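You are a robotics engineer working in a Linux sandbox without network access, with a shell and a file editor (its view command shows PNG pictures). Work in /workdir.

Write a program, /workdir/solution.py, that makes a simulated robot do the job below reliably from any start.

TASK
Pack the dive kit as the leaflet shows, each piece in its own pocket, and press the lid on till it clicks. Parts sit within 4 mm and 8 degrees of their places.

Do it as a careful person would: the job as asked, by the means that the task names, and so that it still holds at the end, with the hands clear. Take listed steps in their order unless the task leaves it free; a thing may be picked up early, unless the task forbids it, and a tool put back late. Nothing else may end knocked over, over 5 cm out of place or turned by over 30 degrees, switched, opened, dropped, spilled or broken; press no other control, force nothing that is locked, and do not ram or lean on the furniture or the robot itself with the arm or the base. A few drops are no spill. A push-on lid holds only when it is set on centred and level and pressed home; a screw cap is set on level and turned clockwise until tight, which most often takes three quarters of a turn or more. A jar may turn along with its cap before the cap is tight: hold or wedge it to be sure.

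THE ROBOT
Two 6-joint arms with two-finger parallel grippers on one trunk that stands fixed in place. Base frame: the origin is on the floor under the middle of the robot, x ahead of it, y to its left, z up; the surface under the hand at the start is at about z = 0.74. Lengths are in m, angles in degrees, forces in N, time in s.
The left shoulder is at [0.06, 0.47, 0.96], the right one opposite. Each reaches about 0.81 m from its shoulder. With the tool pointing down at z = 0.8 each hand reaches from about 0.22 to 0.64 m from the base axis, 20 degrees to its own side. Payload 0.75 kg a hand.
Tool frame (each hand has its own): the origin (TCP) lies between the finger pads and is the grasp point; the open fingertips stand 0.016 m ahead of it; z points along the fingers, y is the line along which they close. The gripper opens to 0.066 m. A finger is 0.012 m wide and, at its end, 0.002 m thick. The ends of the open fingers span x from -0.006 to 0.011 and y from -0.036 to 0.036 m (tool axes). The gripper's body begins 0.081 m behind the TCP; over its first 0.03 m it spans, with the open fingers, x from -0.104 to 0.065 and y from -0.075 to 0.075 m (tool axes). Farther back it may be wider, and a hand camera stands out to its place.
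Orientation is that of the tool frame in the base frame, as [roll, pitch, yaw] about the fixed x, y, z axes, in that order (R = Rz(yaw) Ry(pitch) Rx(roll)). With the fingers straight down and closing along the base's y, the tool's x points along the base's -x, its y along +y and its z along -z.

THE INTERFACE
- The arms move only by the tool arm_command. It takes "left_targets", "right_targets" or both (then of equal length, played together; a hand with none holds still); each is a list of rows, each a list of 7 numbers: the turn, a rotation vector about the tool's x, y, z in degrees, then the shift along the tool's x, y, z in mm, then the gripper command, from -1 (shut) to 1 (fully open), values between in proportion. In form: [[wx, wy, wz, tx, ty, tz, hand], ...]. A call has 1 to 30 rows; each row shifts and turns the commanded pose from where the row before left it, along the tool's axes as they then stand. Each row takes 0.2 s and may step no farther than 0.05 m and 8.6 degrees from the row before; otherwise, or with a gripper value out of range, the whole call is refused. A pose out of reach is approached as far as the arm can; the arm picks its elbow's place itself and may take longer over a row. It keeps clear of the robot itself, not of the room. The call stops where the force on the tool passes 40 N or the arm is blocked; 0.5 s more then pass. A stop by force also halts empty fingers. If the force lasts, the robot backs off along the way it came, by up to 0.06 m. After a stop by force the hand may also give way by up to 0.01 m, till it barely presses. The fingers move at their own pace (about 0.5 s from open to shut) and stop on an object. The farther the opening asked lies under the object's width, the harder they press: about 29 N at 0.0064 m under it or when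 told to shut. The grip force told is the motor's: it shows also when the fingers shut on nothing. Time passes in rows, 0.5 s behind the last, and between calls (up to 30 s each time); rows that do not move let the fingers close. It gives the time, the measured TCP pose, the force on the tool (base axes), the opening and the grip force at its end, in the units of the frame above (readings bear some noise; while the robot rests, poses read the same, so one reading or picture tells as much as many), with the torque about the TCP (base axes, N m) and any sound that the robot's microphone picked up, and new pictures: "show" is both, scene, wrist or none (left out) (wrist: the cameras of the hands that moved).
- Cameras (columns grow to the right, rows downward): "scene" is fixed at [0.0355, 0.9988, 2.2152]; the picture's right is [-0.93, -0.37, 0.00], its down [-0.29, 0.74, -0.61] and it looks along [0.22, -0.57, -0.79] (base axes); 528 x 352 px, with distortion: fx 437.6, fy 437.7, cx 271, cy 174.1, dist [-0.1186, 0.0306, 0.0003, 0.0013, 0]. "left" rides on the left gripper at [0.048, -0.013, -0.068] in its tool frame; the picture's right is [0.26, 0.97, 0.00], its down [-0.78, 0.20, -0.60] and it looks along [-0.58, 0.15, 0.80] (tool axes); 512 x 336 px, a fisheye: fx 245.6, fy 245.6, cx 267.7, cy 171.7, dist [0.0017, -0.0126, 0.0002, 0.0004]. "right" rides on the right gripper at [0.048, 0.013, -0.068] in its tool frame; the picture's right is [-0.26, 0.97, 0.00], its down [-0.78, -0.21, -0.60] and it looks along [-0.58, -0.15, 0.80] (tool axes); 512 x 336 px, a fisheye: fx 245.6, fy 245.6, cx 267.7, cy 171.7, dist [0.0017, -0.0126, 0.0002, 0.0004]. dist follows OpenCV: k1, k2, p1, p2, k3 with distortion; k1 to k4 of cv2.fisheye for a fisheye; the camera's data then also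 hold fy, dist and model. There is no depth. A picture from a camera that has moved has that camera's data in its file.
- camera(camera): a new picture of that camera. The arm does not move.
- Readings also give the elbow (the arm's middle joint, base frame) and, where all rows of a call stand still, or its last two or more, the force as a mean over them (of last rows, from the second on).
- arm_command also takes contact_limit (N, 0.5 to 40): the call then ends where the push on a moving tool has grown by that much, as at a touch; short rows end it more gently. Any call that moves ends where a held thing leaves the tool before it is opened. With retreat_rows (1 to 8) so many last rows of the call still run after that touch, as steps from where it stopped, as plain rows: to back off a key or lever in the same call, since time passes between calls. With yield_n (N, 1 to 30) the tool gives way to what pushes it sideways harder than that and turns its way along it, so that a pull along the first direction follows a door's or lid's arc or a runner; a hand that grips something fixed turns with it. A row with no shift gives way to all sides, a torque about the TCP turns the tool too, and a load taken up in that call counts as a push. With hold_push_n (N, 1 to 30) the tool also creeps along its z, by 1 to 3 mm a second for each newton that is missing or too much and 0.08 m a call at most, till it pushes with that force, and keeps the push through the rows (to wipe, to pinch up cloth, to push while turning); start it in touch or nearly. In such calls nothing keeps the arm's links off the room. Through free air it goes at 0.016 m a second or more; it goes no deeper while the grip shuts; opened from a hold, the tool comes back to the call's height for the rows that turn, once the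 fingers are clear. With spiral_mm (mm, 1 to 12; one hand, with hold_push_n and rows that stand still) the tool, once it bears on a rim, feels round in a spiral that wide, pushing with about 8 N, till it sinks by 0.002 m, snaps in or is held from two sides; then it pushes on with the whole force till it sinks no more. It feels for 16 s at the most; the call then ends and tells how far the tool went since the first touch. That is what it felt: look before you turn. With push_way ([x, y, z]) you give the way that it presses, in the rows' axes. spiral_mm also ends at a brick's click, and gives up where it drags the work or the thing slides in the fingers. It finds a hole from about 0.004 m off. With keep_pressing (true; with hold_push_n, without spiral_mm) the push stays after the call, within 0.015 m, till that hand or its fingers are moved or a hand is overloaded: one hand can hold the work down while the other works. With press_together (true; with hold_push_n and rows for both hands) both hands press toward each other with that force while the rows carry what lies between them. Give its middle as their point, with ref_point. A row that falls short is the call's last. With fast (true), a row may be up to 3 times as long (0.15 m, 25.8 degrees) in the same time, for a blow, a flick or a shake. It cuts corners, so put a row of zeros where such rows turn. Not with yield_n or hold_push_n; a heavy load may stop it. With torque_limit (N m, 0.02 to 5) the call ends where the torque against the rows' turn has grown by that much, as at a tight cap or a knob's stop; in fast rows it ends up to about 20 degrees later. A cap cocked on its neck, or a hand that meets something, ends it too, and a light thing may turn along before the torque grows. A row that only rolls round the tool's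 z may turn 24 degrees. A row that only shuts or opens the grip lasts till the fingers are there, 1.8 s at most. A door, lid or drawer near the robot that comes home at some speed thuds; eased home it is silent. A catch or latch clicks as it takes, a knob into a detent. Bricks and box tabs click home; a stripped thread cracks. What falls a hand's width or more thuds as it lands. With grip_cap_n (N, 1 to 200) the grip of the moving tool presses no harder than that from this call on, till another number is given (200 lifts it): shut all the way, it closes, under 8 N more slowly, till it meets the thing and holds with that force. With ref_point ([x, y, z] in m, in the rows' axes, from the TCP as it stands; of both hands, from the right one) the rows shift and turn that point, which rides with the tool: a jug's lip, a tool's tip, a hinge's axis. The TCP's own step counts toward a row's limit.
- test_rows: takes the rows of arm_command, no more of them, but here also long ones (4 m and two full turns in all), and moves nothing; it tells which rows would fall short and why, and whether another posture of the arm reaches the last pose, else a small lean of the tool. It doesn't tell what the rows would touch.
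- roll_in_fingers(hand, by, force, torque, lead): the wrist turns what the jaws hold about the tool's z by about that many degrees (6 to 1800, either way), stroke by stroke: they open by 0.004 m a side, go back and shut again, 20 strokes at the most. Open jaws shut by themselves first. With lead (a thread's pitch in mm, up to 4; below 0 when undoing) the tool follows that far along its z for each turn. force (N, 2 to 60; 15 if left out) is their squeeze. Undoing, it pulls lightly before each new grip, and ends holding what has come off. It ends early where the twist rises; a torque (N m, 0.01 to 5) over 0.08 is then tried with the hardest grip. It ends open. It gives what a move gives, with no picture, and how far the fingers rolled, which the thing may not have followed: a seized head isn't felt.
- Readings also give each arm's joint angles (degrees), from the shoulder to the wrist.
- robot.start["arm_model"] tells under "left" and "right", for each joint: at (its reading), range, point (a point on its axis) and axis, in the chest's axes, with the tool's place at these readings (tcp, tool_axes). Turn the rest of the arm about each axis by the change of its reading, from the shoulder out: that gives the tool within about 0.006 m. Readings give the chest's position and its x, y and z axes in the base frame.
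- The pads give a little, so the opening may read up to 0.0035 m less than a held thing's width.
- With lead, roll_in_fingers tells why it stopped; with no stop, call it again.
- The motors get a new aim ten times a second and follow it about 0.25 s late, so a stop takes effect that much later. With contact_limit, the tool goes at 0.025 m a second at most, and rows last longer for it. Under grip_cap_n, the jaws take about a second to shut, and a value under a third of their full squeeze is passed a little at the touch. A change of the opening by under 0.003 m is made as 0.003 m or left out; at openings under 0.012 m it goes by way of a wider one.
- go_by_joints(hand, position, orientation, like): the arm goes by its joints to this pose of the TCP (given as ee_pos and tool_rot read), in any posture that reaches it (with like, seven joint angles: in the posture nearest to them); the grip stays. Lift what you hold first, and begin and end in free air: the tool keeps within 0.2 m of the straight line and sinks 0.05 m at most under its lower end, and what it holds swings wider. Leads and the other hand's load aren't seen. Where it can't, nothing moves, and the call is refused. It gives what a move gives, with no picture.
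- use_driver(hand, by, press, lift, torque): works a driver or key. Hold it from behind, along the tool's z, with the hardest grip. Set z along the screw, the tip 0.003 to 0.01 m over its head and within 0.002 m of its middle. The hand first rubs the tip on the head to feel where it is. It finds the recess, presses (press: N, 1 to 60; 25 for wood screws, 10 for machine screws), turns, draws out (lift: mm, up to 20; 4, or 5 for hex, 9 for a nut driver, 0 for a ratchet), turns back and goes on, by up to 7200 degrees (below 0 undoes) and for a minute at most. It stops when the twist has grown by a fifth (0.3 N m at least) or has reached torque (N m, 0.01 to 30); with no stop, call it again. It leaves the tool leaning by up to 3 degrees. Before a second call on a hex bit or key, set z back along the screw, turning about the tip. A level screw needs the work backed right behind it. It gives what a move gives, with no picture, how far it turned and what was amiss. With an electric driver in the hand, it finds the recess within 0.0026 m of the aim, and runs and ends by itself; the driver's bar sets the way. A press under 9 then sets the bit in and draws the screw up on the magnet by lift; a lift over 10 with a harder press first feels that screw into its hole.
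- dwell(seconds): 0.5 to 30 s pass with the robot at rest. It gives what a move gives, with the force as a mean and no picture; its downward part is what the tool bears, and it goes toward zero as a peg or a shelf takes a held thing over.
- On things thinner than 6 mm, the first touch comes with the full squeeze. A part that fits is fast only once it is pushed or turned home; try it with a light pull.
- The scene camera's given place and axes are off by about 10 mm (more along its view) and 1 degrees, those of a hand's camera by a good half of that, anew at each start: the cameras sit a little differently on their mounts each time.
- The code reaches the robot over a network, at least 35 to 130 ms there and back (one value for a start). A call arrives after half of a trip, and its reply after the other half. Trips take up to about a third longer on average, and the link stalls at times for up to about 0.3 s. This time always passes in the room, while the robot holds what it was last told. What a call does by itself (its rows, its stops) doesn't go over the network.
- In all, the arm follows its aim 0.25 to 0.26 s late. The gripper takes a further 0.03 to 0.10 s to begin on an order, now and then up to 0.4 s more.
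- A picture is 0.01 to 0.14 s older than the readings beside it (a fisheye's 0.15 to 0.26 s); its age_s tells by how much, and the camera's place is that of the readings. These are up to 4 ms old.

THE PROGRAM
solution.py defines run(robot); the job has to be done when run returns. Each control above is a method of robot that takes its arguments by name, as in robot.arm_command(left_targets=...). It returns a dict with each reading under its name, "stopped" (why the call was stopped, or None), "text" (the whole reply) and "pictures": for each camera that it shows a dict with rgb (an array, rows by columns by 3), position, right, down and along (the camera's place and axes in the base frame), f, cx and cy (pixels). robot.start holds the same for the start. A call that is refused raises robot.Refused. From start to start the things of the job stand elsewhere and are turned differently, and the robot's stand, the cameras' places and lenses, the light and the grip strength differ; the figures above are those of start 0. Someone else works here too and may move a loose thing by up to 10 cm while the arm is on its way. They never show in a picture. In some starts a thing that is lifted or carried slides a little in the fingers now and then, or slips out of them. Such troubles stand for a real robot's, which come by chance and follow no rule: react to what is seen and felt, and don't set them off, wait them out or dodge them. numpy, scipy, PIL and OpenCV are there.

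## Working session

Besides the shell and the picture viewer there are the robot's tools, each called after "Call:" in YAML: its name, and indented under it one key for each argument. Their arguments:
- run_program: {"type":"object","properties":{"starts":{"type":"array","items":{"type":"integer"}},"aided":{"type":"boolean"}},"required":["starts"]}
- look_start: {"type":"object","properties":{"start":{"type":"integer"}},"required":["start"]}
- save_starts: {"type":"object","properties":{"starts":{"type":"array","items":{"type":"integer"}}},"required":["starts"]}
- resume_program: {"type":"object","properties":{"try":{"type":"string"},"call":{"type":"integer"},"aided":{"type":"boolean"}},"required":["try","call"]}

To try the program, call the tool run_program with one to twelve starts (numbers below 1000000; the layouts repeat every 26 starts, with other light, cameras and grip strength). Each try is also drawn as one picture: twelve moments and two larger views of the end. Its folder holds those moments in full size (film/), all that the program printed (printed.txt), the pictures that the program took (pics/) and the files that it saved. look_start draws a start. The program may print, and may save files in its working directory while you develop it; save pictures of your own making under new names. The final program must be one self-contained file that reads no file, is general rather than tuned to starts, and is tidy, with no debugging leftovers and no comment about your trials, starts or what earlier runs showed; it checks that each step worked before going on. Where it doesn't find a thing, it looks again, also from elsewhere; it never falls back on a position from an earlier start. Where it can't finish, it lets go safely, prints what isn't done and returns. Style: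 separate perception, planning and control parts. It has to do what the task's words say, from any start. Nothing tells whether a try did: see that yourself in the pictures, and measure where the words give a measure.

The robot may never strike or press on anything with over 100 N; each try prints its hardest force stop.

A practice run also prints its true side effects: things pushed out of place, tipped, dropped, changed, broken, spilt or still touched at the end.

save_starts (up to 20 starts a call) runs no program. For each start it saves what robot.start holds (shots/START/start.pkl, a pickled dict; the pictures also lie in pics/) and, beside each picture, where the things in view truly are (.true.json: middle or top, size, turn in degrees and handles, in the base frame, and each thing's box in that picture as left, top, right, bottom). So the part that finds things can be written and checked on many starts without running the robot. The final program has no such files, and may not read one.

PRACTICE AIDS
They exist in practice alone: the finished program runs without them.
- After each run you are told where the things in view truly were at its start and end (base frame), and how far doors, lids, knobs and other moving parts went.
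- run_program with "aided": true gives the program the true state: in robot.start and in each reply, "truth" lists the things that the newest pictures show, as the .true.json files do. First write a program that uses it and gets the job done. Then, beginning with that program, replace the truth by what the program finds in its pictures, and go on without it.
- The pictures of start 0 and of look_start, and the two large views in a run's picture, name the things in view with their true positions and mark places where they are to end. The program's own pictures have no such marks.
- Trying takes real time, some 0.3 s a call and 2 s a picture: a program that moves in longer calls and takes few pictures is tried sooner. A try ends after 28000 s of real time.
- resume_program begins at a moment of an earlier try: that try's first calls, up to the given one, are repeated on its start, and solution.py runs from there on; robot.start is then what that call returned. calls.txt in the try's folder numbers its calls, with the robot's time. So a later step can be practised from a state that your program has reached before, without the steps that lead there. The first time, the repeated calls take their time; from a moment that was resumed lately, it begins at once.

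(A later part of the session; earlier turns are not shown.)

```bash
cd /workdir; cat src/40_motion.py src/44_grasping.py
```

```text
# ======================================================================
# Planning: clearance, routes and viewpoints
# ======================================================================

POINTING_DOWN = frame(-X_AXIS, Y_AXIS)


def clearance(tools, balls, obstacles, enough=60.0):
    """For each tool pose, the least distance between the balls and the obstacles."""
    centres, radii = balls
    points = carry(tools, centres)
    low, high = points.min((0, 1)), points.max((0, 1))
    result = np.full(len(tools), enough)
    for body, placed in obstacles:
        origin = placed[:3, 3]
        if norm(origin - np.clip(origin, low, high)) < body.extent + radii.max() + enough:
            distance = body.distance((points - origin) @ placed[:3, :3]) - radii
            result = np.minimum(result, distance.min(1))
    return result


def tool_line(kinematics, start, end, step=8.0):
    """Joint values that take the tool along a straight line from start (left out) to end."""
    twist = twist_between(start, end)
    count = int(max(norm(twist[:3]) / step, norm(twist[3:]) / 4)) + 1
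    return kinematics.joints(nudge(start, np.outer(np.arange(1, count + 1) / count, twist)))


DETOURS = sorted((np.array([waist, -lift, fold, 0, 0, 0]) for waist in (0, -6, 6, -12, 12)
                  for lift, fold in ((0, 0), (3, 0), (6, 0), (10, 0), (15, 0), (16, 14), (26, 22))),
                 key=lambda detour: np.abs(detour).sum())


def climb(kinematics, joints, balls, obstacles, wanted):
    """Joint values from a pose straight up until there is room, as far as the arm reaches."""
    tools = raised(kinematics.tool(joints), np.arange(0, 85, 14))
    path = np.vstack([joints, kinematics.joints(tools[1:])])
    reached = 1 + np.cumprod(kinematics.margin(path[1:]) > 0).sum()
    room = clearance(tools[:reached], balls, obstacles, wanted)
    return path[:np.argmax(room > room.max() - 2) + 1]


def crossing(kinematics, start, end, balls, obstacles, wanted):
    """A path in joint space, start left out, that bends up and aside enough to keep its distance."""
    ends = kinematics.tool(np.array([start, end]))
    distance, angle = gap(*ends)
    rows = int(max(distance / 30, angle / 6, np.abs(end - start).max() / 7)) + 1
    share = np.linspace(0, 1, 3 * rows + 1)[1:]
    line = start + np.outer(share, end - start)
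    bulge = ramp(np.minimum(share, 1 - share), 0, max(0.25, 1.5 / rows))
    needed = np.minimum(wanted, np.interp(share, (0, 1), clearance(ends, balls, obstacles)) - 3 + 10 * bulge)
    best, best_spare = line, -np.inf
    for detour in DETOURS:
        path = line + np.outer(bulge, detour)
        if kinematics.margin(path).min() < min(0, kinematics.margin(line).min()):
            continue
        spare = (clearance(kinematics.tool(path), balls, obstacles) - needed).min()
        if spare > best_spare + 0.5:
            best, best_spare = path, spare
        if spare >= 0:
            break
    return best[2::3]


def plan_route(kinematics, start, end, balls, obstacles, wanted=25.0):
    """Joint values, a row apart, that lead up, across and down."""
    up, down = (climb(kinematics, joints, balls, obstacles, wanted) for joints in (start, end))
    return np.vstack([up[1:], crossing(kinematics, up[-1], down[-1], balls, obstacles, wanted), down[-2::-1]])


def tool_orientations(tilts=(15, 30, 45)):
    leans = [np.eye(4)] + [about(Z_AXIS, way) @ about(Y_AXIS, -tilt) @ about(Z_AXIS, -way)
                           for tilt in tilts for way in range(0, 360, 45)]
    return np.array([lean @ about(Z_AXIS, yaw) @ POINTING_DOWN
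                     for lean in leans for yaw in range(0, 360, 20)])


ORIENTATIONS = tool_orientations()


def viewpoints(arm, target, distance, obstacles, room, angle=20.0):
    """Joint values from which the camera has the target at a distance, just ahead of the fingertips.

    The angle is measured from the tool's axis towards the fingers.
    """
    sight = about(Y_AXIS, -angle)[:3, 2]
    tools = ORIENTATIONS.copy()
    tools[:, :3, 3] = target - tools[:, :3, :3] @ (arm.mount[:3, 3] + distance * sight)
    joints = arm.kinematics.joints(tools)
    good = ((arm.kinematics.margin(joints) > 7) & (np.abs(joints[:, 3]) < 80) & (np.abs(joints[:, 5]) < 135)
            & (tools[:, 2, :3] @ sight < -0.5))
    if good.any():
        good[good] = clearance(tools[good], gripper_balls(FULL_OPENING), obstacles, room + 1) > room
    return joints[good]


def most_varied(features, count, first=0):
    """Indices of rows that lie as far from each other as may be."""
    chosen = [first]
    while len(chosen) < min(count, len(features)):
        chosen.append(np.min([norm(features - features[index]) for index in chosen], 0).argmax())
    return chosen


def covering_views(arm, points, targets, distance, obstacles, count, eyes=()):
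    """Joint values for views of some targets that show all the points, from other places than eyes."""
    joints = np.vstack([viewpoints(arm, target, farther * distance, obstacles, 33.0)
                        for target in targets for farther in ((1,) if len(targets) > 3 else (1, 1.25, 1.6))])
    cameras = arm.kinematics.tool(joints) @ arm.mount
    seen = carry(inverse(cameras), points)
    shown = (arm.lens.within(arm.lens.pixels(seen), arm.clear_pixels(FULL_OPENING))
             * ramp(norm(seen), 2 * distance, 0.8 * distance))
    handy = 1 - 0.002 * np.abs(joints - arm.joints).max(1)
    unseen, eyes, chosen = np.ones(len(points)), list(eyes), []
    while len(chosen) < min(count, len(joints)):
        fresh = np.prod([ramp(norm(cameras[:, :3, 3] - eye), -10, 0.8 * distance) for eye in eyes], 0)
        chosen.append((shown @ unseen * handy * fresh).argmax())
        eyes.append(cameras[chosen[-1], :3, 3])
        unseen *= 1 - 0.6 * shown[chosen[-1]]
    return joints[chosen]


# ======================================================================
# Planning: grasps, and regrasps by way of the work board
# ======================================================================

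LIFT = 35.0             # a hand comes and goes straight from this far above its grasp
FINGER_ROOM = 8.0       # the fingers open by this much more than the part's width
SKEW_ROOM = 14.0        # and by this much more again where they come at it askew


@dataclass
class Grasps(Columns):
    """Poses of the tool in a part's frame, with the widths held and how poor the holds are."""
    tool: np.ndarray
    width: np.ndarray
    cost: np.ndarray
    spare: np.ndarray       # how far the fingertips may stray along the part's axes and still hold

    def __len__(self):
        return len(self.cost)

    def skewed(self, shape, axis, angle):
        """The same, turned about an axis through the fingertips and opened wider to make up for it."""
        if not angle:
            return self
        tool = nudge(self.tool @ pose(TIP), (0, 0, 0, *(angle * axis))) @ pose(-TIP)
        square, askew = self.tool[:, :3, 1], tool[:, :3, 1]
        stray = np.abs(askew / dot(askew, square)[:, None] - square) * self.width[:, None] / 2
        width = self.width + SKEW_ROOM
        good = (stray <= self.spare).all(1)
        good[good] = hand_clearance(tool[good], width[good], [(shape, np.eye(4))]) > 2.0
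        return Grasps(tool, width, np.where(good, self.cost + 0.4 * abs(angle), np.inf), self.spare)


def opening_for(width):
    return min(width + FINGER_ROOM, FULL_OPENING)


def hand_clearance(tools, widths, obstacles, enough=12.0):
    """clearance for hands that are open for grasps of various widths."""
    result = np.empty(len(tools))
    for width in np.unique(widths):
        chosen = np.flatnonzero(widths == width)
        for some in np.array_split(chosen, len(chosen) // 500 + 1):
            result[some] = clearance(tools[some], gripper_balls(opening_for(width)), obstacles, enough)
    return result


def tip_places(low, high):
    """Where along one side of a grip the fingertips may go."""
    middle, half = (low + high) / 2, (high - low) / 2
    if half < 4:
        places = [half / 2]
    elif half < 25:
        places = [half - inset for inset in (4.5, 7, 10, 14) if inset < half - 1]
    else:
        places = [offset for offset in (10, 17, 24) if offset <= half - 7]
    return middle + np.array([0.0, *places, *np.negative(places)])


def grasps_at(grip, shape):
    """The grasps at a grip in which nothing of the hand but the fingers' ends meets the part."""
    low, high = np.array(grip.low, float), np.array(grip.high, float)
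    across = np.eye(3)[grip.axis]
    tips = np.array(list(itertools.product(*(
        [grip.middle[axis]] if axis == grip.axis else tip_places(low[axis], high[axis])
        for axis in range(3)))))
    flat = across == 0
    insets = np.minimum(tips - low, high - tips)
    inset, spare = insets[:, flat].min(1), np.maximum(insets - 3, 0.5)
    lever = norm((tips * flat)[:, :2])
    found = []
    for angle, roll in itertools.product(range(0, 360, 5), (0, 180)):
        facing = about(across, angle) @ frame(np.roll(across, 1), across) @ about(Z_AXIS, roll)
        way = facing[:3, 2][flat]
        behind = np.where(way > 0, low[flat], high[flat]) - tips[:, flat]
        depth = np.abs(behind / (way + 1e-9)).min(1)
        cost = grip.cost + 2 * ramp(depth, 14, 3) ** 2 + ramp(inset, 8, 3) + 0.06 * lever
        widths = np.full(len(tips), float(grip.width))
        found.append(Grasps(pose(tips) @ facing @ pose(-TIP), widths, cost, spare)[depth < 20])
    grasps = Grasps.join(found)
    return grasps[hand_clearance(grasps.tool, grasps.width, [(shape, np.eye(4))]) > grip.room]


def posture_cost(kinematics, tools):
    """How awkward it is for an arm to work at the tool poses; infinite where it cannot."""
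    joints = kinematics.joints(tools)
    margin = kinematics.margin(joints)
    good = (margin > 1.0) & (np.abs(joints[:, 3]) < 110) & (tools[:, 2, 2] < -0.4)
    good[good] = kinematics.margin(kinematics.joints(raised(tools[good], LIFT))) > 0
    cost = (2 * ramp(margin, 12, 2) ** 2 + 4 * ramp(margin, 3.5, 1) + 2 * ramp(joints[:, 4], 30, 8) ** 2
            + ramp(joints[:, 2], 55, 25) + 4 * ramp(joints[:, 2], 42, 22) ** 2
            + ramp(np.abs(joints[:, 3]), 50, 110) + (1 + tools[:, 2, 2]))
    return np.where(good, cost, np.inf)


def crowding_cost(room):
    return np.where(room > 1.0, 2.5 * ramp(room, 5, 1) ** 2 + 0.5 * ramp(room, 12, 4), np.inf)


@dataclass
class Pickup:
    arm: object
    tool: np.ndarray        # where the tool goes, in the part's frame
    width: float
    opening: float
    skew: float             # about the vertical, from a square grasp to this one


class Transfer:
    """Plans how a part gets to its goal: directly, or by being put down and taken anew.

    The goal is a stack of acceptable poses of the part, each with a cost.
    """

    REGRASP = 7.0
    SKEWS = (0, 8, -8, 15, -15, 22, -22, 30, -30)
    SPOTS = [(x, -146) for x in (-70, -30, 0, 30, 60, 90, 130, 180, 250)] + [(200, -100), (310, -100)]
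    LID_SPOTS = [(x, y) for x in (-270, -330) for y in (-90, -30)]

    def __init__(self, part, goals, goal_costs, arms, bench):
        kind = part.kind
        self.kind, self.arms, self.obstacles = kind, arms, bench.obstacles(part)
        self.goals, self.goal_costs = goals, goal_costs
        self.grasps = Grasps.join(grasps_at(grip, kind.shape) for grip in kind.grips)
        self.finish = [self.at_poses(arm, goals, goal_costs, self.grasps)[0] for arm in arms]
        self.sites, self.site_rests = self.free_sites(bench.frame, bench.blocked)
        self.site_costs = np.where(self.site_rests < kind.usual_rests, 0.0, 3.0) + self.REGRASP
        self.to_go = self.onward(self.finish)
        self.widenings = 0

    def free_sites(self, case, blocked):
        """Poses in which the part can lie on the board clear of everything, and their rests."""
        sites, rests = [], []
        others = [(body, placed) for body, placed in self.obstacles if body not in (TABLE, BOARD)]
        for index, rest in enumerate(self.kind.rests):
            period = 360 / self.kind.folds if abs(rest[2, 2]) > 0.9 else 360
            turned = about(Z_AXIS, np.arange(0, period, 15)) @ rest
            height = BOARD_TOP - FOAM_TOP - self.kind.shape.bottom(rest)
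            spots = self.LID_SPOTS if self.kind is LID else self.SPOTS
            poses = np.concatenate([case @ pose((x, y, height)) @ turned for x, y in spots])
            free = poses[clearance(poses, self.kind.shape.balls, others, 12.0) > 8.0]
            for place in blocked:
                free = free[norm(free[:, :2, 3] - place[:2]) > 20]
            sites.append(free)
            rests.append(np.full(len(free), index))
        return np.concatenate(sites), np.concatenate(rests)

    def at_poses(self, arm, poses, costs, grasps):
        """For each grasp, the least cost of having the part at one of the poses, and which one."""
        tools = (poses[:, None] @ grasps.tool).reshape(-1, 4, 4)
        total = np.full(len(tools), np.inf)
        downward = tools[:, 2, 2] < -0.4
        total[downward] = posture_cost(arm.kinematics, tools[downward])
        total = total.reshape(len(poses), -1) + costs[:, None]
        tools = tools.reshape(len(poses), -1, 4, 4)
        return self.least_clear(total, lambda rows, columns: (tools[rows, columns], grasps.width[columns]))

    def least_clear(self, costs, hands):
        """Least cost and its row for each column, checking only the likely rows for collisions."""
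        best, best_rows = np.full(costs.shape[1], np.inf), np.zeros(costs.shape[1], int)
        for done in range(len(costs)):
            columns = np.flatnonzero(costs.min(0) < best)
            if not len(columns) or (done >= 5 and done * len(columns) > 600):
                break
            rows = costs[:, columns].argmin(0)
            total = costs[rows, columns] + crowding_cost(hand_clearance(*hands(rows, columns), self.obstacles))
            costs[rows, columns] = np.inf
            better = total < best[columns]
            best[columns[better]], best_rows[columns[better]] = total[better], rows[better]
        return best, best_rows

    def at_sites(self, arm, grasps):
        """Posture costs and twins for all sites (rows) and grasps (columns)."""
        costs = np.full((len(self.sites), len(grasps)), np.inf, np.float32)
        twins = np.zeros(costs.shape, np.int8)
        for rest in np.unique(self.site_rests):
            rows = np.flatnonzero(self.site_rests == rest)
            for index, twin in enumerate(self.kind.twins):
                tools = self.sites[rows[0]] @ twin @ grasps.tool
                columns = np.flatnonzero((tools[:, 2, 2] < -0.4) & (np.abs(tools[:, 2, 1]) < 0.25))
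                room = hand_clearance(tools[columns], grasps.width[columns],
                                      [(TABLE, pose((0, 0, FOAM_TOP + BOARD_TOP - TABLE_TOP)))])
                columns = columns[room > 1.0]
                tools = (self.sites[rows, None] @ (twin @ grasps.tool[columns])).reshape(-1, 4, 4)
                cost = posture_cost(arm.kinematics, tools) + 8 * np.abs(tools[:, 2, 1])
                block = np.ix_(rows, columns)
                cost = cost.reshape(len(rows), len(columns))
                twins[block] = np.where(cost < costs[block], index, twins[block])
                costs[block] = np.minimum(cost, costs[block])
        return costs, twins

    def site_hands(self, grasps, twins, sites, chosen):
        poses = self.sites[sites] @ self.kind.twins[twins[sites, chosen]]
        return poses @ grasps.tool[chosen], grasps.width[chosen]

    def onward(self, holding):
        """Cost to go from lying at each site, given that from each arm's each grasp."""
        result = np.full(len(self.sites), np.inf)
        for arm, onward in zip(self.arms, holding):
            useful = np.isfinite(onward)
            grasps = self.grasps[useful]
            costs, twins = self.at_sites(arm, grasps)
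            result = np.minimum(result, self.least_clear(
                (costs + grasps.cost + onward[useful]).T,
                lambda chosen, sites: self.site_hands(grasps, twins, sites, chosen))[0])
        return result + self.site_costs

    def by_sites(self, arm, grasps):
        """For each grasp, the cost to go by way of its best site, and the part's pose there."""
        costs, twins = self.at_sites(arm, grasps)
        best, sites = self.least_clear(costs + self.to_go[:, None],
                                       lambda sites, chosen: self.site_hands(grasps, twins, sites, chosen))
        return best, self.sites[sites] @ self.kind.twins[twins[sites, np.arange(len(grasps))]]

    def widen(self):
        """Allow for one more regrasp; False once that has been done often enough."""
        self.widenings += 1
        if self.widenings > 3 or not np.isfinite(self.to_go).any():
            return False
        some = np.arange(len(self.grasps))[self.grasps.cost < np.quantile(self.grasps.cost, 0.6)]
        holding = [np.full(len(self.grasps), np.inf) for _ in self.arms]
        for arm, costs in zip(self.arms, holding):
            costs[some] = self.by_sites(arm, self.grasps[some])[0]
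        self.to_go = np.minimum(self.to_go, self.onward(holding))
        return True

    def first_grasp(self, placed, shunned=(), to_goal=True):
        """The best way to take the part where it lies, if any; shunned tool poses cost more."""
        best, least = None, np.inf
        poses = placed @ self.kind.twins
        for skew in self.SKEWS:
            if least < 0.4 * abs(skew) + self.REGRASP + 3:
                break
            grasps = self.grasps.skewed(self.kind.shape, placed[2, :3], skew)
            for arm, finish in zip(self.arms, self.finish):
                costs, twins = self.at_poses(arm, poses, np.zeros(len(poses)), grasps)
                tools = poses[twins] @ grasps.tool
                costs += grasps.cost + 3 * np.abs(tools[:, 2, 1])
                for tool in shunned:
                    costs += 3 * ramp(gap(tool, tools)[1], 25, 5)
                chosen = np.flatnonzero(np.isfinite(costs))
                if not len(chosen):
                    continue
                onward = self.by_sites(arm, self.grasps[chosen])[0]
                costs = costs[chosen] + (np.minimum(finish[chosen], onward) if to_goal and not skew else onward)
                if costs.min() < least:
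                    least, index = costs.min(), chosen[costs.argmin()]
                    best = Pickup(arm, inverse(placed) @ tools[index], self.grasps.width[index],
                                  opening_for(grasps.width[index]), skew)
        return self.first_grasp(placed, shunned, to_goal) if best is None and self.widen() else best

    def steadying_grasp(self, placed, way):
        """The best way to take a round part where it stands so that the fingers shut along a way."""
        poses = pose(placed[:3, 3]) @ about(Z_AXIS, heading(way) + np.array([75, 90, 105, -75, -90, -105]))
        options = []
        for arm in self.arms:
            costs, turns = self.at_poses(arm, poses, np.tile((0.5, 0.0, 0.5), 2), self.grasps)
            index = (costs + self.grasps.cost).argmin()
            tool, width = poses[turns[index]] @ self.grasps.tool[index], self.grasps.width[index]
            options.append((costs[index], Pickup(arm, inverse(placed) @ tool, width, opening_for(width), 0)))
        cost, best = min(options, key=lambda option: option[0])
        return best if np.isfinite(cost) else None

    def next_place(self, arm, grasp, width, to_goal=True):
        """The pose to bring the part to from a grasp, if any, and whether that is a goal."""
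        held = Grasps(grasp[None], np.array([width]), np.zeros(1), np.zeros((1, 3)))
        (direct,), (goal,) = self.at_poses(arm, self.goals, self.goal_costs, held)
        (indirect,), (site,) = self.by_sites(arm, held)
        if to_goal and direct < indirect:
            return self.goals[goal], True
        if np.isfinite(indirect):
            return site, False
        return self.next_place(arm, grasp, width, to_goal) if self.widen() else (None, False)


def release_poses(kind, seat):
    """Poses from which a part that is let go slides into its seat, and their costs."""
    depth = FOAM_TOP - kind.shape.bottom(seat)
    drops = [0] if kind.lead or kind is LID else [drop for drop in (0, 3, 6, 9) if drop < depth - 5]
    tilts = (0, -4, 4, -7, 7, -10, 10) if 42 < kind.shape.size[1] < 100 else (0,)
    foot = pose((0, 0, kind.shape.low[2]))
    poses, costs = [], []
    for drop, tilt in itertools.product(drops, tilts):
        tilted = seat @ foot @ about(X_AXIS, tilt) @ inverse(foot)
        poses.append(raised(tilted, kind.shape.bottom(seat) + drop - kind.shape.bottom(tilted)) @ kind.twins)
        costs += [0.15 * drop + 0.3 * abs(tilt)] * kind.folds
    return np.concatenate(poses), np.array(costs)


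def squared_up(grasp, planned):
    """A grasp as reached, after the shutting fingers have centred the part and turned it square."""
    x, _, z, lean, swing, _ = twist_between(np.eye(4), inverse(planned @ pose(TIP)) @ grasp @ pose(TIP))
    return planned @ pose(TIP) @ pose((x, 0, z), (np.clip(lean, -3, 3), swing, 0)) @ pose(-TIP)
```

```bash
cd /workdir; cat src/60_arm.py src/64_worker.py
```

```text
# ======================================================================
# Control: one arm
# ======================================================================

class Setback(Exception):
    """A step did not work out, and has to be tried anew."""


class Arm:
    """Drives one arm in joint space, making up for the friction of its soft joints."""

    MOST_ROWS = 30
    FRICTION = np.array([0.15, 1.1, 0.35, 0.08, 0.15, 0.12])
    SAG = np.array([0.0, 0.0, 0.25, 0.0, 0.15, 0.0])
    SAG_BY_REACH = np.array([0.0, 0.0028, 0.0, 0.0, 0.0, 0.0])
    COMPLIANCE = np.array([0.24, 0.17, 0.12, 0.4, 0.3, 0.4])      # degrees for each N m
    STICKS_WITHIN = np.array([0.15, 0.12, 0.3, 0.0, 0.0, 0.0])

    def __init__(self, robot, side):
        self.robot, self.side = robot, side
        self.kinematics = Kinematics(side)
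        self.grip = FULL_OPENING
        self.clicks = 0
        self.read(robot.start)
        self.command = self.joints.copy()
        self.trim = np.zeros(6)
        self.load = 0.0     # N that pull the fingertips down; negative for a push against them
        picture = robot.start['pictures'][side]
        self.lens = Lens(picture)
        camera = frame(picture['right'], picture['down'], 1000 * np.array(picture['position']))
        camera[:3, :3] = Rotation.from_matrix(camera[:3, :3]).as_matrix()
        self.mount = inverse(self.reading) @ camera
        self.home = self.kinematics.ideal_joints(
            pose((360, -380 * self.kinematics.sign, 980), (0, -15, 0)) @ POINTING_DOWN)
        self.finger_masks = {}
        self.sightings = []

    def read(self, reply):
        self.reading = pose(1000 * np.array(reply[self.side + '_ee_pos']))
        self.reading[:3, :3] = Rotation.from_euler(
            'xyz', reply[self.side + '_tool_rot'], degrees=True).as_matrix()
        self.joints = self.kinematics.ideal_joints(self.reading)
        if np.isnan(self.joints).any():
            self.joints = np.delete(reply[self.side + '_joint angles'], 2)
        self.opening = 1000 * reply[self.side + '_gripper_width']
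        self.clicks += any(sound in line for line in reply['text'].splitlines() if line.startswith('heard')
                           for sound in ('snap', 'click'))
        self.reply = reply

    @property
    def tool(self):
        return self.kinematics.tool(self.joints)

    def rows(self, commands):
        """Rows for arm_command that lead through the joint commands, split where too long."""
        rows, last = [], self.command
        grip = float(np.clip(2 * self.grip / FULL_OPENING - 1, -1, 1))
        for command in commands:
            for count in itertools.count(1):
                tools = self.kinematics.ideal_tool(np.linspace(last, command, count + 1))
                steps = twist_between(np.eye(4), inverse(tools[:-1]) @ tools[1:])
                if norm(steps[:, :3]).max() < 45 and norm(steps[:, 3:]).max() < 8:
                    break
            rows += [[*step[3:].tolist(), *step[:3].tolist(), grip] for step in steps]
            last = command
        return rows

    def send(self, commands, show=False, **options):
        rows = self.rows(commands)
        self.command = np.array(commands[-1])
        for first in range(0, len(rows), self.MOST_ROWS):
            if show and first + self.MOST_ROWS >= len(rows):
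                options['show'] = 'wrist'
            targets = {self.side + '_targets': rows[first:first + self.MOST_ROWS]}
            self.read(self.robot.arm_command(**targets, **options))
            if self.reply['stopped'] or 'out of reach' in self.reply['text']:
                self.command = self.joints.copy()
                raise Setback(self.reply['stopped'] or 'a pose was out of reach')
        if np.abs(self.joints - self.command).max() > 8:
            raise Setback('the arm did not follow')

    def go_by_joints(self, joints):
        """An absolute move, after which the commanded pose is known exactly."""
        tool = self.kinematics.ideal_tool(joints)
        try:
            self.read(self.robot.go_by_joints(
                hand=self.side, position=(tool[:3, 3] / 1000).tolist(),
                orientation=Rotation.from_matrix(tool[:3, :3]).as_euler('xyz', degrees=True).tolist(),
                like=np.insert(joints, 2, 0.0).tolist()))
        except self.robot.Refused:
            return
        self.command = np.array(joints)

    def relax(self):
        """Command the arm to stay where it is, without pressing on anything."""
        self.go_by_joints(self.joints - self.slack(self.joints, 0))

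    def slack(self, joints, direction):
        """How far the joints stay from their command when they last moved in these directions."""
        frames = np.stack(self.kinematics.chain(joints), -3)
        places = frames[..., :3, 3]
        reach = norm((places[..., 4, :] - self.kinematics.shoulder)[..., :2])[..., None]
        axes = np.einsum('...jab,jb->...ja', frames[..., :6, :3, :3], self.kinematics.axes)
        torques = -self.load * np.cross(axes, places[..., 6:, :] - places[..., :6, :])[..., 2] / 1000
        return (self.SAG + self.SAG_BY_REACH * reach + self.COMPLIANCE * torques + self.trim
                - self.FRICTION * direction)

    def follow(self, path, rest=0, show=False, **options):
        """Lead the joints themselves, not just their commands, along a path."""
        path = np.array(path)
        direction = np.tanh(np.diff(path, axis=0, prepend=[self.joints]) / 0.03)
        commands = list(path - self.slack(path, direction))
        self.send(commands + commands[-1:] * rest, show, **options)

    def step_to(self, target, focus, learning=0.4):
        """One short move towards a tool pose, leaving small errors to the wrist's finer joints.

        The focus is the point of the tool's frame whose place counts most.
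        """
        change = self.kinematics.joints(target) - self.joints
        if np.isnan(change).any():
            raise Setback('out of reach')
        free = np.abs(change) >= self.STICKS_WITHIN
        free[1] &= not -0.6 < change[1] < 0
        if not free.all():
            slopes = self.kinematics.jacobian(self.joints)
            slopes[:3] += np.radians(np.cross(slopes[3:].T, self.tool[:3, :3] @ focus)).T
            weights = np.array([1.0, 1.0, 0.3, 0.5, 0.5, 0.8])
            slopes *= weights[:, None]
            damped = np.vstack([slopes[:, free], 0.1 * np.eye(free.sum())])
            wanted = np.append(weights * self.error(target, focus), np.zeros(free.sum()))
            change = np.zeros(6)
            change[free] = np.linalg.lstsq(damped, wanted, rcond=None)[0]
        goal = self.joints + change
        count = int(np.abs(change).max() / 2.5) + 1
        self.follow(np.linspace(self.joints, goal, count + 1)[1:], rest=1)
        self.trim = np.clip(self.trim + learning * free * np.clip(self.joints - goal, -0.5, 0.5), -1, 1)

    def error(self, target, focus):
        """The twist about the focus that would bring the tool to the target."""
        return twist_between(self.tool @ pose(focus), target @ pose(focus))

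    def settle(self, target, focus, sideways, upright, tries):
        """Step until the focus is within tolerances of its target, which widen from try to try."""
        for attempt in range(tries):
            error, leeway = self.error(target, focus), 1 + 0.15 * attempt
            if norm(error[:2]) < leeway * sideways and abs(error[2]) < leeway * upright and norm(error[3:]) < 1.2:
                break
            self.step_to(target, focus)

    def lower(self, target, focus, step, beyond, learning):
        """Step down to a tool pose, aiming up to beyond below it; the height left if something stops it."""
        aim = height = -self.error(target, focus)[2]
        while height > 1.0 and aim > -beyond:
            aim = max(min(aim, height) - step, -beyond if aim < 1.0 else 0.0)
            self.step_to(raised(target, aim), focus, learning)
            before, height = height, -self.error(target, focus)[2]
            if height - aim > 5.5 and before - height < 1.2:
                break
        return height

    def feel_for_opening(self):
        """Let a held thing that bears on a rim search its way in."""
        self.read(self.robot.arm_command(
            **{self.side + '_targets': self.rows([self.command] * 2)},
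            hold_push_n=4, spiral_mm=4, push_way=(-self.tool[2, :3]).tolist()))
        self.relax()

    def rise(self, height, show=False):
        """Go straight up, as far as the arm reaches."""
        path = tool_line(self.kinematics, self.tool, raised(self.tool, height))
        path = path[np.cumprod(self.kinematics.margin(path) > -1) > 0]
        self.follow(path if len(path) else [self.joints], rest=2, show=show)

    def set_grip(self, opening, show=False):
        self.grip = opening
        self.send([self.command] * 4, show)

    def clear_pixels(self, opening):
        """The part of the picture that the fingers leave free."""
        opening = round(opening)
        if opening not in self.finger_masks:
            self.finger_masks[opening] = self.lens.cover(whole_fingers(opening), inverse(self.mount), 3)
        return self.lens.field & ~self.finger_masks[opening]

    def view(self):
        """The picture that came with the last reply."""
        return View(self.reply['pictures'][self.side]['rgb'], self.lens, self.tool @ self.mount,
                    self.clear_pixels(self.opening), self.joints)


# ======================================================================
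# Control: looking, picking and placing
# ======================================================================

@dataclass
class Hold:
    """A part in a hand."""
    part: Part
    arm: Arm
    width: float
    grasp: np.ndarray       # the tool's pose in the part's frame, as taken or as last slid to
    view: View              # of the part in that grasp
    origin: np.ndarray      # the tool's pose when it took the part
    square: bool            # whether the fingers lie flat on the part


class Worker:
    """Moves one arm at a time among the things on the table."""

    LOOK_OUTS = [(500, 0), (500, 160), (500, -160), (380, 0)]

    def __init__(self, robot):
        self.arms = [Arm(robot, side) for side in ('left', 'right')]
        self.bench = Bench(pose((*self.LOOK_OUTS[0], FOAM_TOP), (0, 0, -90)))
        self.active, self.hold = None, None
        self.surveyed_from = []

    def travel(self, arm, joints, opening=None, show=False):
        """Go round all known things to some joint values, with the other arm parked."""
        if self.active not in (None, arm):
            self.park()
        self.active = arm
        obstacles = self.bench.obstacles(self.hold and self.hold.part)
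        centres, radii = gripper_balls(opening or arm.opening)
        if opening:
            if clearance(arm.tool[None], (centres, radii), obstacles)[0] < 8:
                arm.rise(30)
            arm.grip = opening
        if self.hold:
            held, sizes = self.hold.part.kind.shape.balls
            centres, radii = np.vstack([centres, carry(inverse(self.hold.grasp), held)]), np.append(radii, sizes)
        route = plan_route(arm.kinematics, arm.joints, joints, (centres, radii), obstacles)
        arm.follow(route, rest=3 if show else 0, show=show)
        return arm.view() if show else None

    def hover(self, arm, tool, opening=None):
        """Go to just above a tool pose and look."""
        joints = arm.kinematics.joints(tool)
        if np.isnan(joints).any():
            raise Setback('the place is out of reach')
        view = self.travel(arm, joints, opening, show=True)
        arm.go_by_joints(arm.command)
        return view

    def park(self):
        if self.active:
            self.travel(self.active, self.active.home, FULL_OPENING)
            self.active = None

    def tour(self, arm, stops):
        """Views from those of the stops that the arm gets to."""
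        stops = list(stops)
        while stops:
            nearest = np.abs(np.array(stops) - arm.joints).max(1).argmin()
            try:
                yield self.travel(arm, stops.pop(nearest), FULL_OPENING, show=True)
            except Setback as setback:
                self.recover(setback)

    def get_ready(self):
        """Calibrate the cameras and the arms, and find the case; returns the views of it."""
        for arm in self.arms:
            arm.go_by_joints(arm.home)
            pictures = []
            for opening in (16.0, 40.0, FULL_OPENING):
                arm.set_grip(opening, show=True)
                pictures.append((arm.reply['pictures'][arm.side]['rgb'], arm.opening))
            arm.mount, arm.finger_masks = find_mount(arm.lens, arm.mount, pictures), {}
        taken = [(arm, view) for arm in self.arms for view in self.sight_case(arm)]
        case, misfits = calibrate(self.arms, self.bench.case)
        for arm, some in zip(self.arms, np.split(misfits, [len(self.arms[0].sightings)])):
            arm.sightings = [sighting for sighting, misfit in zip(arm.sightings, some)
                             if misfit < max(3.0, 2.5 * np.median(some))]
        self.bench = Bench(calibrate(self.arms, case)[0])
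        for arm, view in taken:
            view.camera = arm.kinematics.tool(view.joints) @ arm.mount
        return [view for _, view in taken]

    def sight_case(self, arm):
        """Look out for the case, then see it from many postures of one arm."""
        def note(view, fit):
            if fit.quality > 0.6:
                arm.sightings.append(Sighting(view, fit))
                level = pose((*fit.pose[:2, 3], FOAM_TOP), (0, 0, heading(fit.pose[:3, 0])))
                self.bench = Bench(calibrate([arm], level)[0])

        for x, y in self.LOOK_OUTS:
            stops = viewpoints(arm, np.array([x, y, FOAM_TOP]), 300, self.bench.obstacles(), 59.0)
            if len(stops) and not arm.sightings:
                upright = arm.kinematics.tool(stops)[:, 2, 2]
                for view in self.tour(arm, [stops[(np.abs(stops[:, 5]) / 90 + 3 * upright).argmin()]]):
                    note(view, find_case(view))
        if not arm.sightings:
            raise Setback('the case is nowhere to be seen')
        target = self.bench.case[:3, 3] - 25 * arm.kinematics.sign * Y_AXIS
        stops = np.vstack([viewpoints(arm, target, distance, self.bench.obstacles(), 59.0, 24.0)
                           for distance in (170, 230)])
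        views = []
        for view in self.tour(arm, stops[most_varied(stops * (3, 3, 2, 1, 1, 0.5), 9)]):
            note(view, acquire_case(view, self.bench.case))
            views.append(view)
        return views

    def survey(self, distance):
        """Views of the whole table, from other places than last time."""
        points = self.bench.open_ground(25.0, 12.0)
        across = carry(inverse(self.bench.frame), points)[:, 0]
        views = []
        for arm, side, count in zip(self.arms, (across < 60, across > -60), (4, 8)):
            targets = points[side][most_varied(points[side], 3 * count)]
            stops = covering_views(arm, points[side], targets, distance, self.bench.obstacles() + [self.ceiling()],
                                   count, self.surveyed_from)
            views += self.tour(arm, stops)
        self.surveyed_from = [view.camera[:3, 3] for view in views]
        return views

    def ceiling(self):
        """A body that stands for whatever may be on the table unseen."""
        return TABLE, raised(self.bench.frame, 60.0)

    def inspect(self, place, radius=20.0, distance=150.0, count=2):
        """Views of the surroundings of a place, by the arm that is best placed for them."""
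        obstacles = self.bench.obstacles() + [self.ceiling()] * bool(self.bench.missing())
        arm = max(self.arms, key=lambda arm: 25 * (arm is self.active) + min(
            60, len(viewpoints(arm, place, 1.25 * distance, obstacles, 33.0))))
        points = place + level_shifts(radius, radius / 3)
        targets = [place] if radius < 50 else place + level_shifts(radius / 2, radius / 2)
        return list(self.tour(arm, covering_views(arm, points, targets, distance, obstacles, count)))

    def pinch(self, part, pickup, confirm=True):
        """Bring the open fingers down round a part and shut them on it."""
        arm, width = pickup.arm, pickup.width
        tool = part.pose @ pickup.tool
        way_up = unit(Z_AXIS - tool[2, 1] * tool[:3, 1])
        view = self.hover(arm, pose(LIFT * way_up) @ tool, pickup.opening)
        if confirm and not self.bench.confirm(part, view):
            raise Setback(f'the {part.kind.name} is not where it was')
        tool = part.pose @ pickup.tool
        for height in (22, 13, 6, 2, 0):
            arm.step_to(pose(height * way_up) @ tool, TIP)
            if arm.error(pose(height * way_up) @ tool, TIP)[2] < -9:
                raise Setback(f'the fingers met something on their way to the {part.kind.name}')
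        arm.settle(tool, TIP, 1.0, 1.5, tries=4)
        arm.set_grip(max(width - 10, 0), show=True)
        if not width - 3.0 < arm.opening < (pickup.opening - 2 if pickup.skew else width + 1.5):
            raise Setback(f'the fingers did not get hold of the {part.kind.name}')

    def steady(self, part, pickup):
        """Shut the fingers on a part and let it go again, which stands it upright."""
        self.pinch(part, pickup, confirm=False)
        pickup.arm.set_grip(pickup.opening)
        pickup.arm.rise(LIFT)

    def pick(self, part, pickup):
        """Take a part and lift it."""
        arm = pickup.arm
        self.pinch(part, pickup)
        if pickup.skew:
            grasp = inverse(fit_in_pinch(part, arm.view(), carry(arm.tool, TIP), pickup.skew)) @ arm.tool
        else:
            grasp = squared_up(inverse(part.pose) @ arm.tool, pickup.tool)
        self.hold = Hold(part, arm, pickup.width, grasp, arm.view(), arm.tool, square=not pickup.skew)
        arm.load = part.kind.weight
        arm.rise(LIFT)
        self.check_grip()

    def check_grip(self):
        if self.hold.arm.opening < self.hold.width - 5:
            raise Setback(f'the {self.hold.part.kind.name} slipped out of the fingers')

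    def check_hold(self, view):
        """Update the held part's pose from a view; tells whether it has slid in the fingers."""
        self.check_grip()
        hold = self.hold
        tool = hold.arm.kinematics.tool(view.joints)
        fit, slid = fit_in_hand(hold.part.kind.shape, view, tool, hold.grasp, hold.view)
        hold.part.pose = hold.arm.tool @ inverse(tool) @ fit.pose
        if slid:
            hold.grasp, hold.view = inverse(fit.pose) @ tool, view
        return slid

    def bring_over(self, target):
        """Carry the held part to just above a pose; the view from there, unless the part slid."""
        view = self.hover(self.hold.arm, raised(target @ self.hold.grasp, LIFT))
        return None if self.check_hold(view) else view

    def aim(self, target):
        """The tool pose that puts the held part at a pose, and its snug end in the tool's frame."""
        part, arm = self.hold.part, self.hold.arm
        tool = target @ inverse(part.pose) @ arm.tool
        end = np.append(target[:2, 3], part.kind.shape.bottom(target) + part.kind.lead)
        return tool, carry(inverse(tool), end)

    def put_down(self, site):
        tool, focus = self.aim(site)
        self.hold.arm.lower(raised(tool, 3.0), focus, 9, 0, 0.4)
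        if self.hold.arm.lower(tool, focus, 3, 3, 0.0) > 6:
            self.bench.blocked.append(site[:3, 3])
            raise Setback(f'the {self.hold.part.kind.name} met something on its way down')
        self.hold.part.pose = site
        self.let_go()

    def insert(self, goal, view, offset, patient=True):
        """One try to get the held part down to a pose in the case; tells whether it went in.

        Unless patient, a part that stops short counts as in if it is well past the rim.
        """
        arm, kind = self.hold.arm, self.hold.part.kind
        goal = self.bench.refit_case([view]) @ pose(offset) @ inverse(self.bench.case) @ goal
        tool, focus = self.aim(goal)
        rim = FOAM_TOP - kind.shape.bottom(goal) - kind.lead
        inward = unit((arm.kinematics.shoulder - goal[:3, 3]) * (1, 1, 0))
        arm.clicks = 0
        arm.lower(raised(tool, rim + 4), focus, 6, 0, 0.4)
        for shift in (0.0, 0.7):
            aimed = pose(shift * inward) @ tool
            arm.settle(raised(aimed, rim + 2.5), focus, 0.3, 0.9, tries=14)
            left = arm.lower(aimed, focus, 4, 6, 0.0)
            on_rim = left > 3.2 and abs(left - rim) < 4
            if not on_rim or arm.clicks:
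                break
        if on_rim and kind is not LID:
            arm.feel_for_opening()
            left = arm.lower(tool, focus, 4, 6, 0.0)
            if norm(arm.error(tool, focus)[:2]) > 4:
                return False
        if left > (3.2 if patient else max(3.2, rim - 5)) and not (kind is LID and arm.clicks):
            return False
        if kind.lead:
            arm.settle(raised(tool, left), TIP, 0.5, 3.0, tries=4)
        self.hold.part.pose = goal
        return True

    def let_go(self, rise=True):
        arm = self.hold.arm
        arm.load = 0.0
        arm.follow([arm.joints])
        opening, self.hold = opening_for(max(self.hold.width, arm.opening)), None
        arm.set_grip(opening)
        if rise:
            arm.rise(LIFT, show=True)

    def put_back(self):
        """Set the held part down where it was taken from."""
        arm, part, origin = self.hold.arm, self.hold.part, self.hold.origin
        self.hover(arm, raised(origin, LIFT))
        arm.lower(origin, TIP, 5, 3, 0.0)
        part.pose = arm.tool @ inverse(self.hold.grasp)
        self.let_go()

    def press_lid(self, arm, lid):
        """With a finger on either side of the handle, press ever harder; tells whether it clicked."""
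        arm.set_grip(30.0)
        try:
            tool = raised(arm.tool, lid.pose[2, 3] + LID_PLATE - carry(arm.tool, TIP)[2])
            arm.lower(tool, TIP, 5, 3, 0.0)
            touch = arm.joints
            for push in range(8, 39, 5):
                if not arm.clicks:
                    arm.load = -push
                    arm.send([touch - arm.slack(touch, np.eye(6)[1])] * 4)
            arm.load = 0.0
            arm.rise(LIFT + 15)
        except Setback as setback:
            self.recover(setback)
        return arm.clicks > 0

    def recover(self, setback):
        print(f'Setback: {setback}')
        for _ in range(3 * (self.active is not None)):
            try:
                return self.get_clear()
            except Setback as further:
                print(f'Setback: {further}')

    def get_clear(self):
        """Get the hand clear of the work and find out what it holds."""
        arm, hold = self.active, self.hold
        arm.load = max(arm.load, 0.0)
        arm.relax()
        if hold:
            arm.set_grip(arm.grip)
            hold.part.pose = arm.tool @ inverse(hold.grasp)
            if arm.opening < hold.width - 5:
                hold.part.pose[2, 3] = self.bench.level(hold.part.pose[None, :3, 3])[0] + 10
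                self.bench.forget(hold.part)
                self.hold, arm.load = None, 0.0
        elif arm.grip < arm.opening - 2:
            arm.set_grip(opening_for(arm.opening))
        if carry(arm.tool, TIP)[2] < FOAM_TOP + 50:
            arm.rise(LIFT)
```

```bash
cd /workdir; cat src/70_job.py; cat dev/replay.py; cat dev/odd.sh; cat dev/ends.py
```

```text
# ======================================================================
# The job
# ======================================================================

class Job:
    """Packs the parts in the leaflet's order, checks them all, and closes the case."""

    ATTEMPTS, SURVEYS = 10, 6
    MOST_LEAN = 1.25
    OFFSETS = [(0, 0, 0), (0, 0, 0), (1.5, 0, 0), (-1.5, 0, 0), (0, 1.5, 0), (0, -1.5, 0)]

    def __init__(self, robot):
        self.worker = Worker(robot)
        self.seats = [(kind, seat_in(pocket, kind)) for kind in KIT for pocket in POCKETS[kind.name]]
        self.packed = [None] * len(self.seats)
        self.surveys = 0
        self.closed = False

    @property
    def bench(self):
        return self.worker.bench

    def undone(self):
        return [index for index, part in enumerate(self.packed) if not (part and part.packed)]

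    def run(self):
        views = self.worker.get_ready()
        self.bench.find_leaflet(views)
        self.survey(280.0, views)
        for _ in range(4):
            for index in self.undone():
                self.packed[index] = self.fit(*self.seats[index])
            self.check_kit()
            if not self.undone():
                self.closed = self.fit(LID, LID_SEAT) is not None
                return

    def survey(self, distance, views=()):
        self.surveys += 1
        views = self.worker.survey(distance) + list(views)
        if self.bench.leaflet[0] is not LEAFLET:
            self.bench.find_leaflet(views)
        self.bench.review(views, self.bench.case[:3, 3], radius=np.inf)
        for thorough in (False, True):
            self.bench.search(views, thorough=thorough)
        self.bench.lost = []

    def account(self, views):
        """Find what has gone missing: in the views at hand, about its last place, or anywhere."""
        bench = self.bench
        bench.search(views)
        for place in list(bench.lost):
            if bench.missing():
                views = self.worker.inspect(place, radius=110.0, distance=230.0, count=3)
                bench.review(views, place)
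                bench.search(views)
                bench.search(views, [place], thorough=True)
        if bench.missing() and self.surveys < self.SURVEYS:
            self.survey(230.0)
        bench.lost = []

    def locate(self, kind, seat, skips):
        """A loose part of a kind, freshly measured: the nearest to a seat, but for some skips."""
        bench = self.bench
        for _ in range(4):
            if bench.lost or all(part.packed for part in bench.of_kind(kind)):
                self.account([])
            loose = sorted((part for part in bench.of_kind(kind) if not part.packed),
                           key=lambda part: gap(part.pose, bench.case @ seat)[0])
            if not loose:
                break
            part = loose[skips % len(loose)]
            views = self.worker.inspect(carry(part.pose, kind.grips[0].middle))
            if not bench.remeasure(part, views):
                bench.forget(part)
            bench.review(views, part.pose[:3, 3], part)
            if bench.lost:
                self.account(views)
            if part in bench.parts:
                return part
        raise Setback(f'the {kind.name} cannot be found')

    def transfer(self, part, seat):
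        return Transfer(part, *release_poses(part.kind, self.bench.case @ seat), self.worker.arms, self.bench)

    def fit(self, kind, seat):
        """Get a part of a kind into a seat in the case; the part, if that worked."""
        worker, bench = self.worker, self.bench
        shunned, skips = [], 0
        for _ in range(self.ATTEMPTS):
            try:
                part = worker.hold.part if worker.hold else self.locate(kind, seat, skips)
                if kind is not LID and not worker.hold and bench.is_at_seat(kind, part.pose, seat):
                    part.packed = True
                    return part
                transfer = self.transfer(part, seat)
                if not worker.hold:
                    pickup = transfer.first_grasp(part.pose, shunned)
                    if pickup is None:
                        skips += 1
                        raise Setback(f'no hand can take the {kind.name}')
                    shunned.append(part.pose @ pickup.tool)
                    worker.pick(part, pickup)
                arrived = self.deliver(transfer)
                shunned.clear()
                if arrived and self.finish(part, seat):
                    return part
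            except Setback as setback:
                worker.recover(setback)
            if skips > needed(kind):
                break
        self.empty_hands()
        return None

    def deliver(self, transfer):
        """Bring the held part to its goal or to a place for a new grasp; tells if it is at the goal."""
        worker, offsets = self.worker, list(self.OFFSETS)
        for _ in range(len(offsets) + 4):
            hold = worker.hold
            target, is_goal = transfer.next_place(hold.arm, hold.grasp, hold.width,
                                                  to_goal=hold.square and bool(offsets))
            if target is None:
                break
            view = worker.bring_over(target)
            if view and not is_goal:
                worker.put_down(target)
                return False
            patient = len(offsets) == len(self.OFFSETS)
            if view and worker.insert(target, view, offsets.pop(0), patient):
                return True
        worker.put_back()
        raise Setback(f'the {transfer.kind.name} has to be taken anew')

    def finish(self, part, seat):
        """Let go of a part that is in its place; tells whether it then sits as it should."""
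        worker, arm = self.worker, self.worker.hold.arm
        worker.let_go(rise=part.kind is not LID)
        if part.kind is LID:
            return worker.press_lid(arm, part)
        return self.check_seat(part, seat, [arm.view()])

    def check_seat(self, part, seat, views):
        """Whether a part is packed; where the views leave doubt, it is looked at from elsewhere."""
        part.packed = False
        if views:
            self.bench.check_plainly(part, seat, views)
        if not part.packed:
            self.bench.settle_doubt(part, seat, self.worker.inspect(self.bench.mouth(seat), count=3))
        return part.packed

    def check_kit(self):
        """Look over the case again, and mark what no longer sits right as loose."""
        bench = self.bench
        views = self.worker.inspect(bench.case[:3, 3], radius=120.0, distance=190.0, count=4)
        bench.case = bench.refit_case(views)
        for part, (_, seat) in zip(self.packed, self.seats):
            if part and part.packed:
                self.check_seat(part, seat, bench.best_views(views, bench.mouth(seat), part))
                if part.kind.lead:
                    self.straighten(part, seat)

    def straighten(self, part, seat):
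        """Stand a packed part upright if it leans on its thin end."""
        worker, bench = self.worker, self.bench
        for _ in range(2):
            lean = bench.lean(part, seat)
            if not part.packed or norm(lean) < self.MOST_LEAN:
                return
            part.pose = pose(0.3 * lean) @ bench.case @ seat
            pickup = self.transfer(part, seat).steadying_grasp(part.pose, lean)
            try:
                if pickup:
                    worker.steady(part, pickup)
            except Setback as setback:
                worker.recover(setback)
            self.check_seat(part, seat, [])

    def empty_hands(self):
        for _ in range(2):
            try:
                if self.worker.hold:
                    self.worker.put_back()
            except Setback as setback:
                self.worker.recover(setback)

    def report(self):
        names = [self.seats[index][0].name for index in self.undone()]
        if names:
            print('Not packed:', ', '.join(names))
        print('The kit is packed and the lid has clicked home.' if self.closed else 'The lid is not on.')


def run(robot):
    job = Job(robot)
    for step in (job.run, job.empty_hands, job.worker.park):
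        try:
            step()
        except Setback as setback:
            job.worker.recover(setback)
    job.report()
"""offline access to a traced run"""
from data import *
KN={k.name:k for k in KIT+[LID]}
def kind_of(name): return ([k for n,k in KN.items() if n in name]+[None])[0]
class Run:
    def __init__(s,run):
        s.log,s.marks=pickle.load(open(glob.glob(f'/workdir/runs/{run}*/log.pkl')[0],'rb')); st=s.log[0]['reply']
        s.arms={h:Arm(FakeRobot(st),h) for h in ('left','right')}; m=s.marks[0]; s.gauge=m['gauge']; s.frame=m['frame']
        for h,a in s.arms.items():
            d=m['arms'][h]; a.mount=d['mount']; a.kinematics.offsets,a.kinematics.stand,a.kinematics.flange=d['offsets'],d['stand'],d['flange']
    def mark(s,call): return [m for m in s.marks if m['call']<=call][-1]
    def bench(s,call=None,m=None):
        m=m or s.mark(call); b=Bench(m['frame']); b.case=m['case']; b.leaflet=(LEAFLET if m['leaflet'][0] else LEAFLET_ROOM,m['leaflet'][1])
        b.parts=[Part(KN[n],P.copy(),pk,q) for n,P,pk,q in m['parts']]; return b
    def view(s,i):
        r=s.log[i]['reply']; h=[h for h in r['pictures'] if h!='scene'][0]; a=s.arms[h]; a.read(r); v=a.view(); v.call=i; v.arm=a; v.tool=a.tool; return v
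    def pics(s,tag='',lo=1,hi=10**9): return [i for i,l in enumerate(s.log) if lo<=i<=hi and l['reply'] and l['reply'].get('pictures') and tag in l['tag']]
    def views(s,tag='',lo=1,hi=10**9): return [s.view(i) for i in s.pics(tag,lo,hi)]
    def truth(s,call=10**9):
        T={}
        for l in s.log[:call+1]:
            for t in (l['reply'] or {}).get('truth',[]): T[t['name']]=t
        return T
    def things(s,call=10**9):
        T=[]
        for l in s.log[:call+1]:
            for t in (l['reply'] or {}).get('truth',[]):
                if kind_of(t['name']): T=[u for u in T if u['name']!=t['name'] or norm(np.subtract(u['centre'],t['centre']))>0.008]+[t]
        return T
    def place(s,t): return carry(inverse(s.gauge),np.array(t['centre'])*1000)
    def tpose(s,t): return inverse(s.gauge)@tpose(t)
    def loc(s,p): return carry(inverse(s.frame),p).round(0).astype(int)
def save(name,ims,cols=4):
    h=max(i.shape[0] for i in ims); w=max(i.shape[1] for i in ims); rows=(len(ims)+cols-1)//cols; out=np.zeros((rows*h,min(cols,len(ims))*w,3),np.uint8)
    for k,i in enumerate(ims): out[k//cols*h:k//cols*h+i.shape[0],k%cols*w:k%cols*w+i.shape[1]]=i
    cv2.imwrite(f'/workdir/view/{name}.png',out)
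def commands(R):
    """per call: side, commanded joints of each row, measured joints at the end"""
    cmd={h:None for h in R.arms}; out={}
    for i,l in enumerate(R.log):
        r=l['reply']
        if not r or i==0: continue
        if l['name']=='go_by_joints':
            h=l['kw']['hand']; T=pose(np.array(l['kw']['position'])*1000); T[:3,:3]=Rotation.from_euler('xyz',l['kw']['orientation'],degrees=True).as_matrix(); Ts=[T]
        elif l['name']=='arm_command':
            h='left' if 'left_targets' in l['kw'] else 'right'; T=cmd[h]; Ts=[]
            for row in l['kw'][h+'_targets']: T=T@pose(row[3:6],row[:3]); Ts.append(T)
        else: continue
        a=R.arms[h]; a.read(r); cmd[h]=a.reading if r['stopped'] else T
        out[i]=(h,a.kinematics.ideal_joints(np.array(Ts)),a.joints.copy())
    return out
def hand_cases(R):
    """(call, kind, view, tool, grasp, truth) for each in-hand fit"""
    out=[]
    for m in R.marks:
        if m['label']=='hand':
            i=R.pics(hi=m['call'])[-1]; v=R.view(i); k=KN[m['parts'][m['hold'][0]][0]]
            tool=v.arm.tool; P=tool@inverse(m['hold'][1]); T=[t for t in R.log[i]['reply'].get('truth',[]) if kind_of(t['name']) is k]
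            out.append((m['call'],k,v,tool,m['hold'][1],min(T,key=lambda t:norm(R.place(t)-P[:3,3])) if T else None))
    return out
#!/bin/bash
# odd.sh RUN: the unusual lines of traced runs
for r in /workdir/runs/$1_*; do echo $(basename $r); grep -E "PRINT Set|PUT BACK|SLID|insert False|spiral  *the|doubt -> False|FORGET|<<<|SKEW|FAILED|REFUSED|STEADY|  lean|Traceback|Error" $r/trace.txt | cut -c1-130; done
from replay import *
for d in sorted(glob.glob('/workdir/runs/%s_*'%sys.argv[1])):
    R=Run(d.split('/')[-1]+'/'[:0]); T=R.things()
    last={}
    for l in R.log:
        for t in (l['reply'] or {}).get('truth',[]):
            if kind_of(t['name']) and norm((R.place(t)-R.frame[:3,3])[:2])<150 and t['centre'][2]<0.815: last[(t['name'],tuple(np.round(np.array(t['centre'][:2])/0.013)))]=t['tilt']
    fin=[l for l in R.log if l['reply'] and l['reply'].get('truth')][-1]['reply']['truth']
    F=[max(norm(np.array(l['reply'][h+'_contact_force'])) for h in('left','right')) for l in R.log if l['reply']]
    print(d.split('/')[-1],'tilts',[(t['name'].split()[-1],t['tilt']) for t in fin if kind_of(t['name']) and t['tilt']>1],'n',len(fin),'maxF %.0f'%max(F))
```

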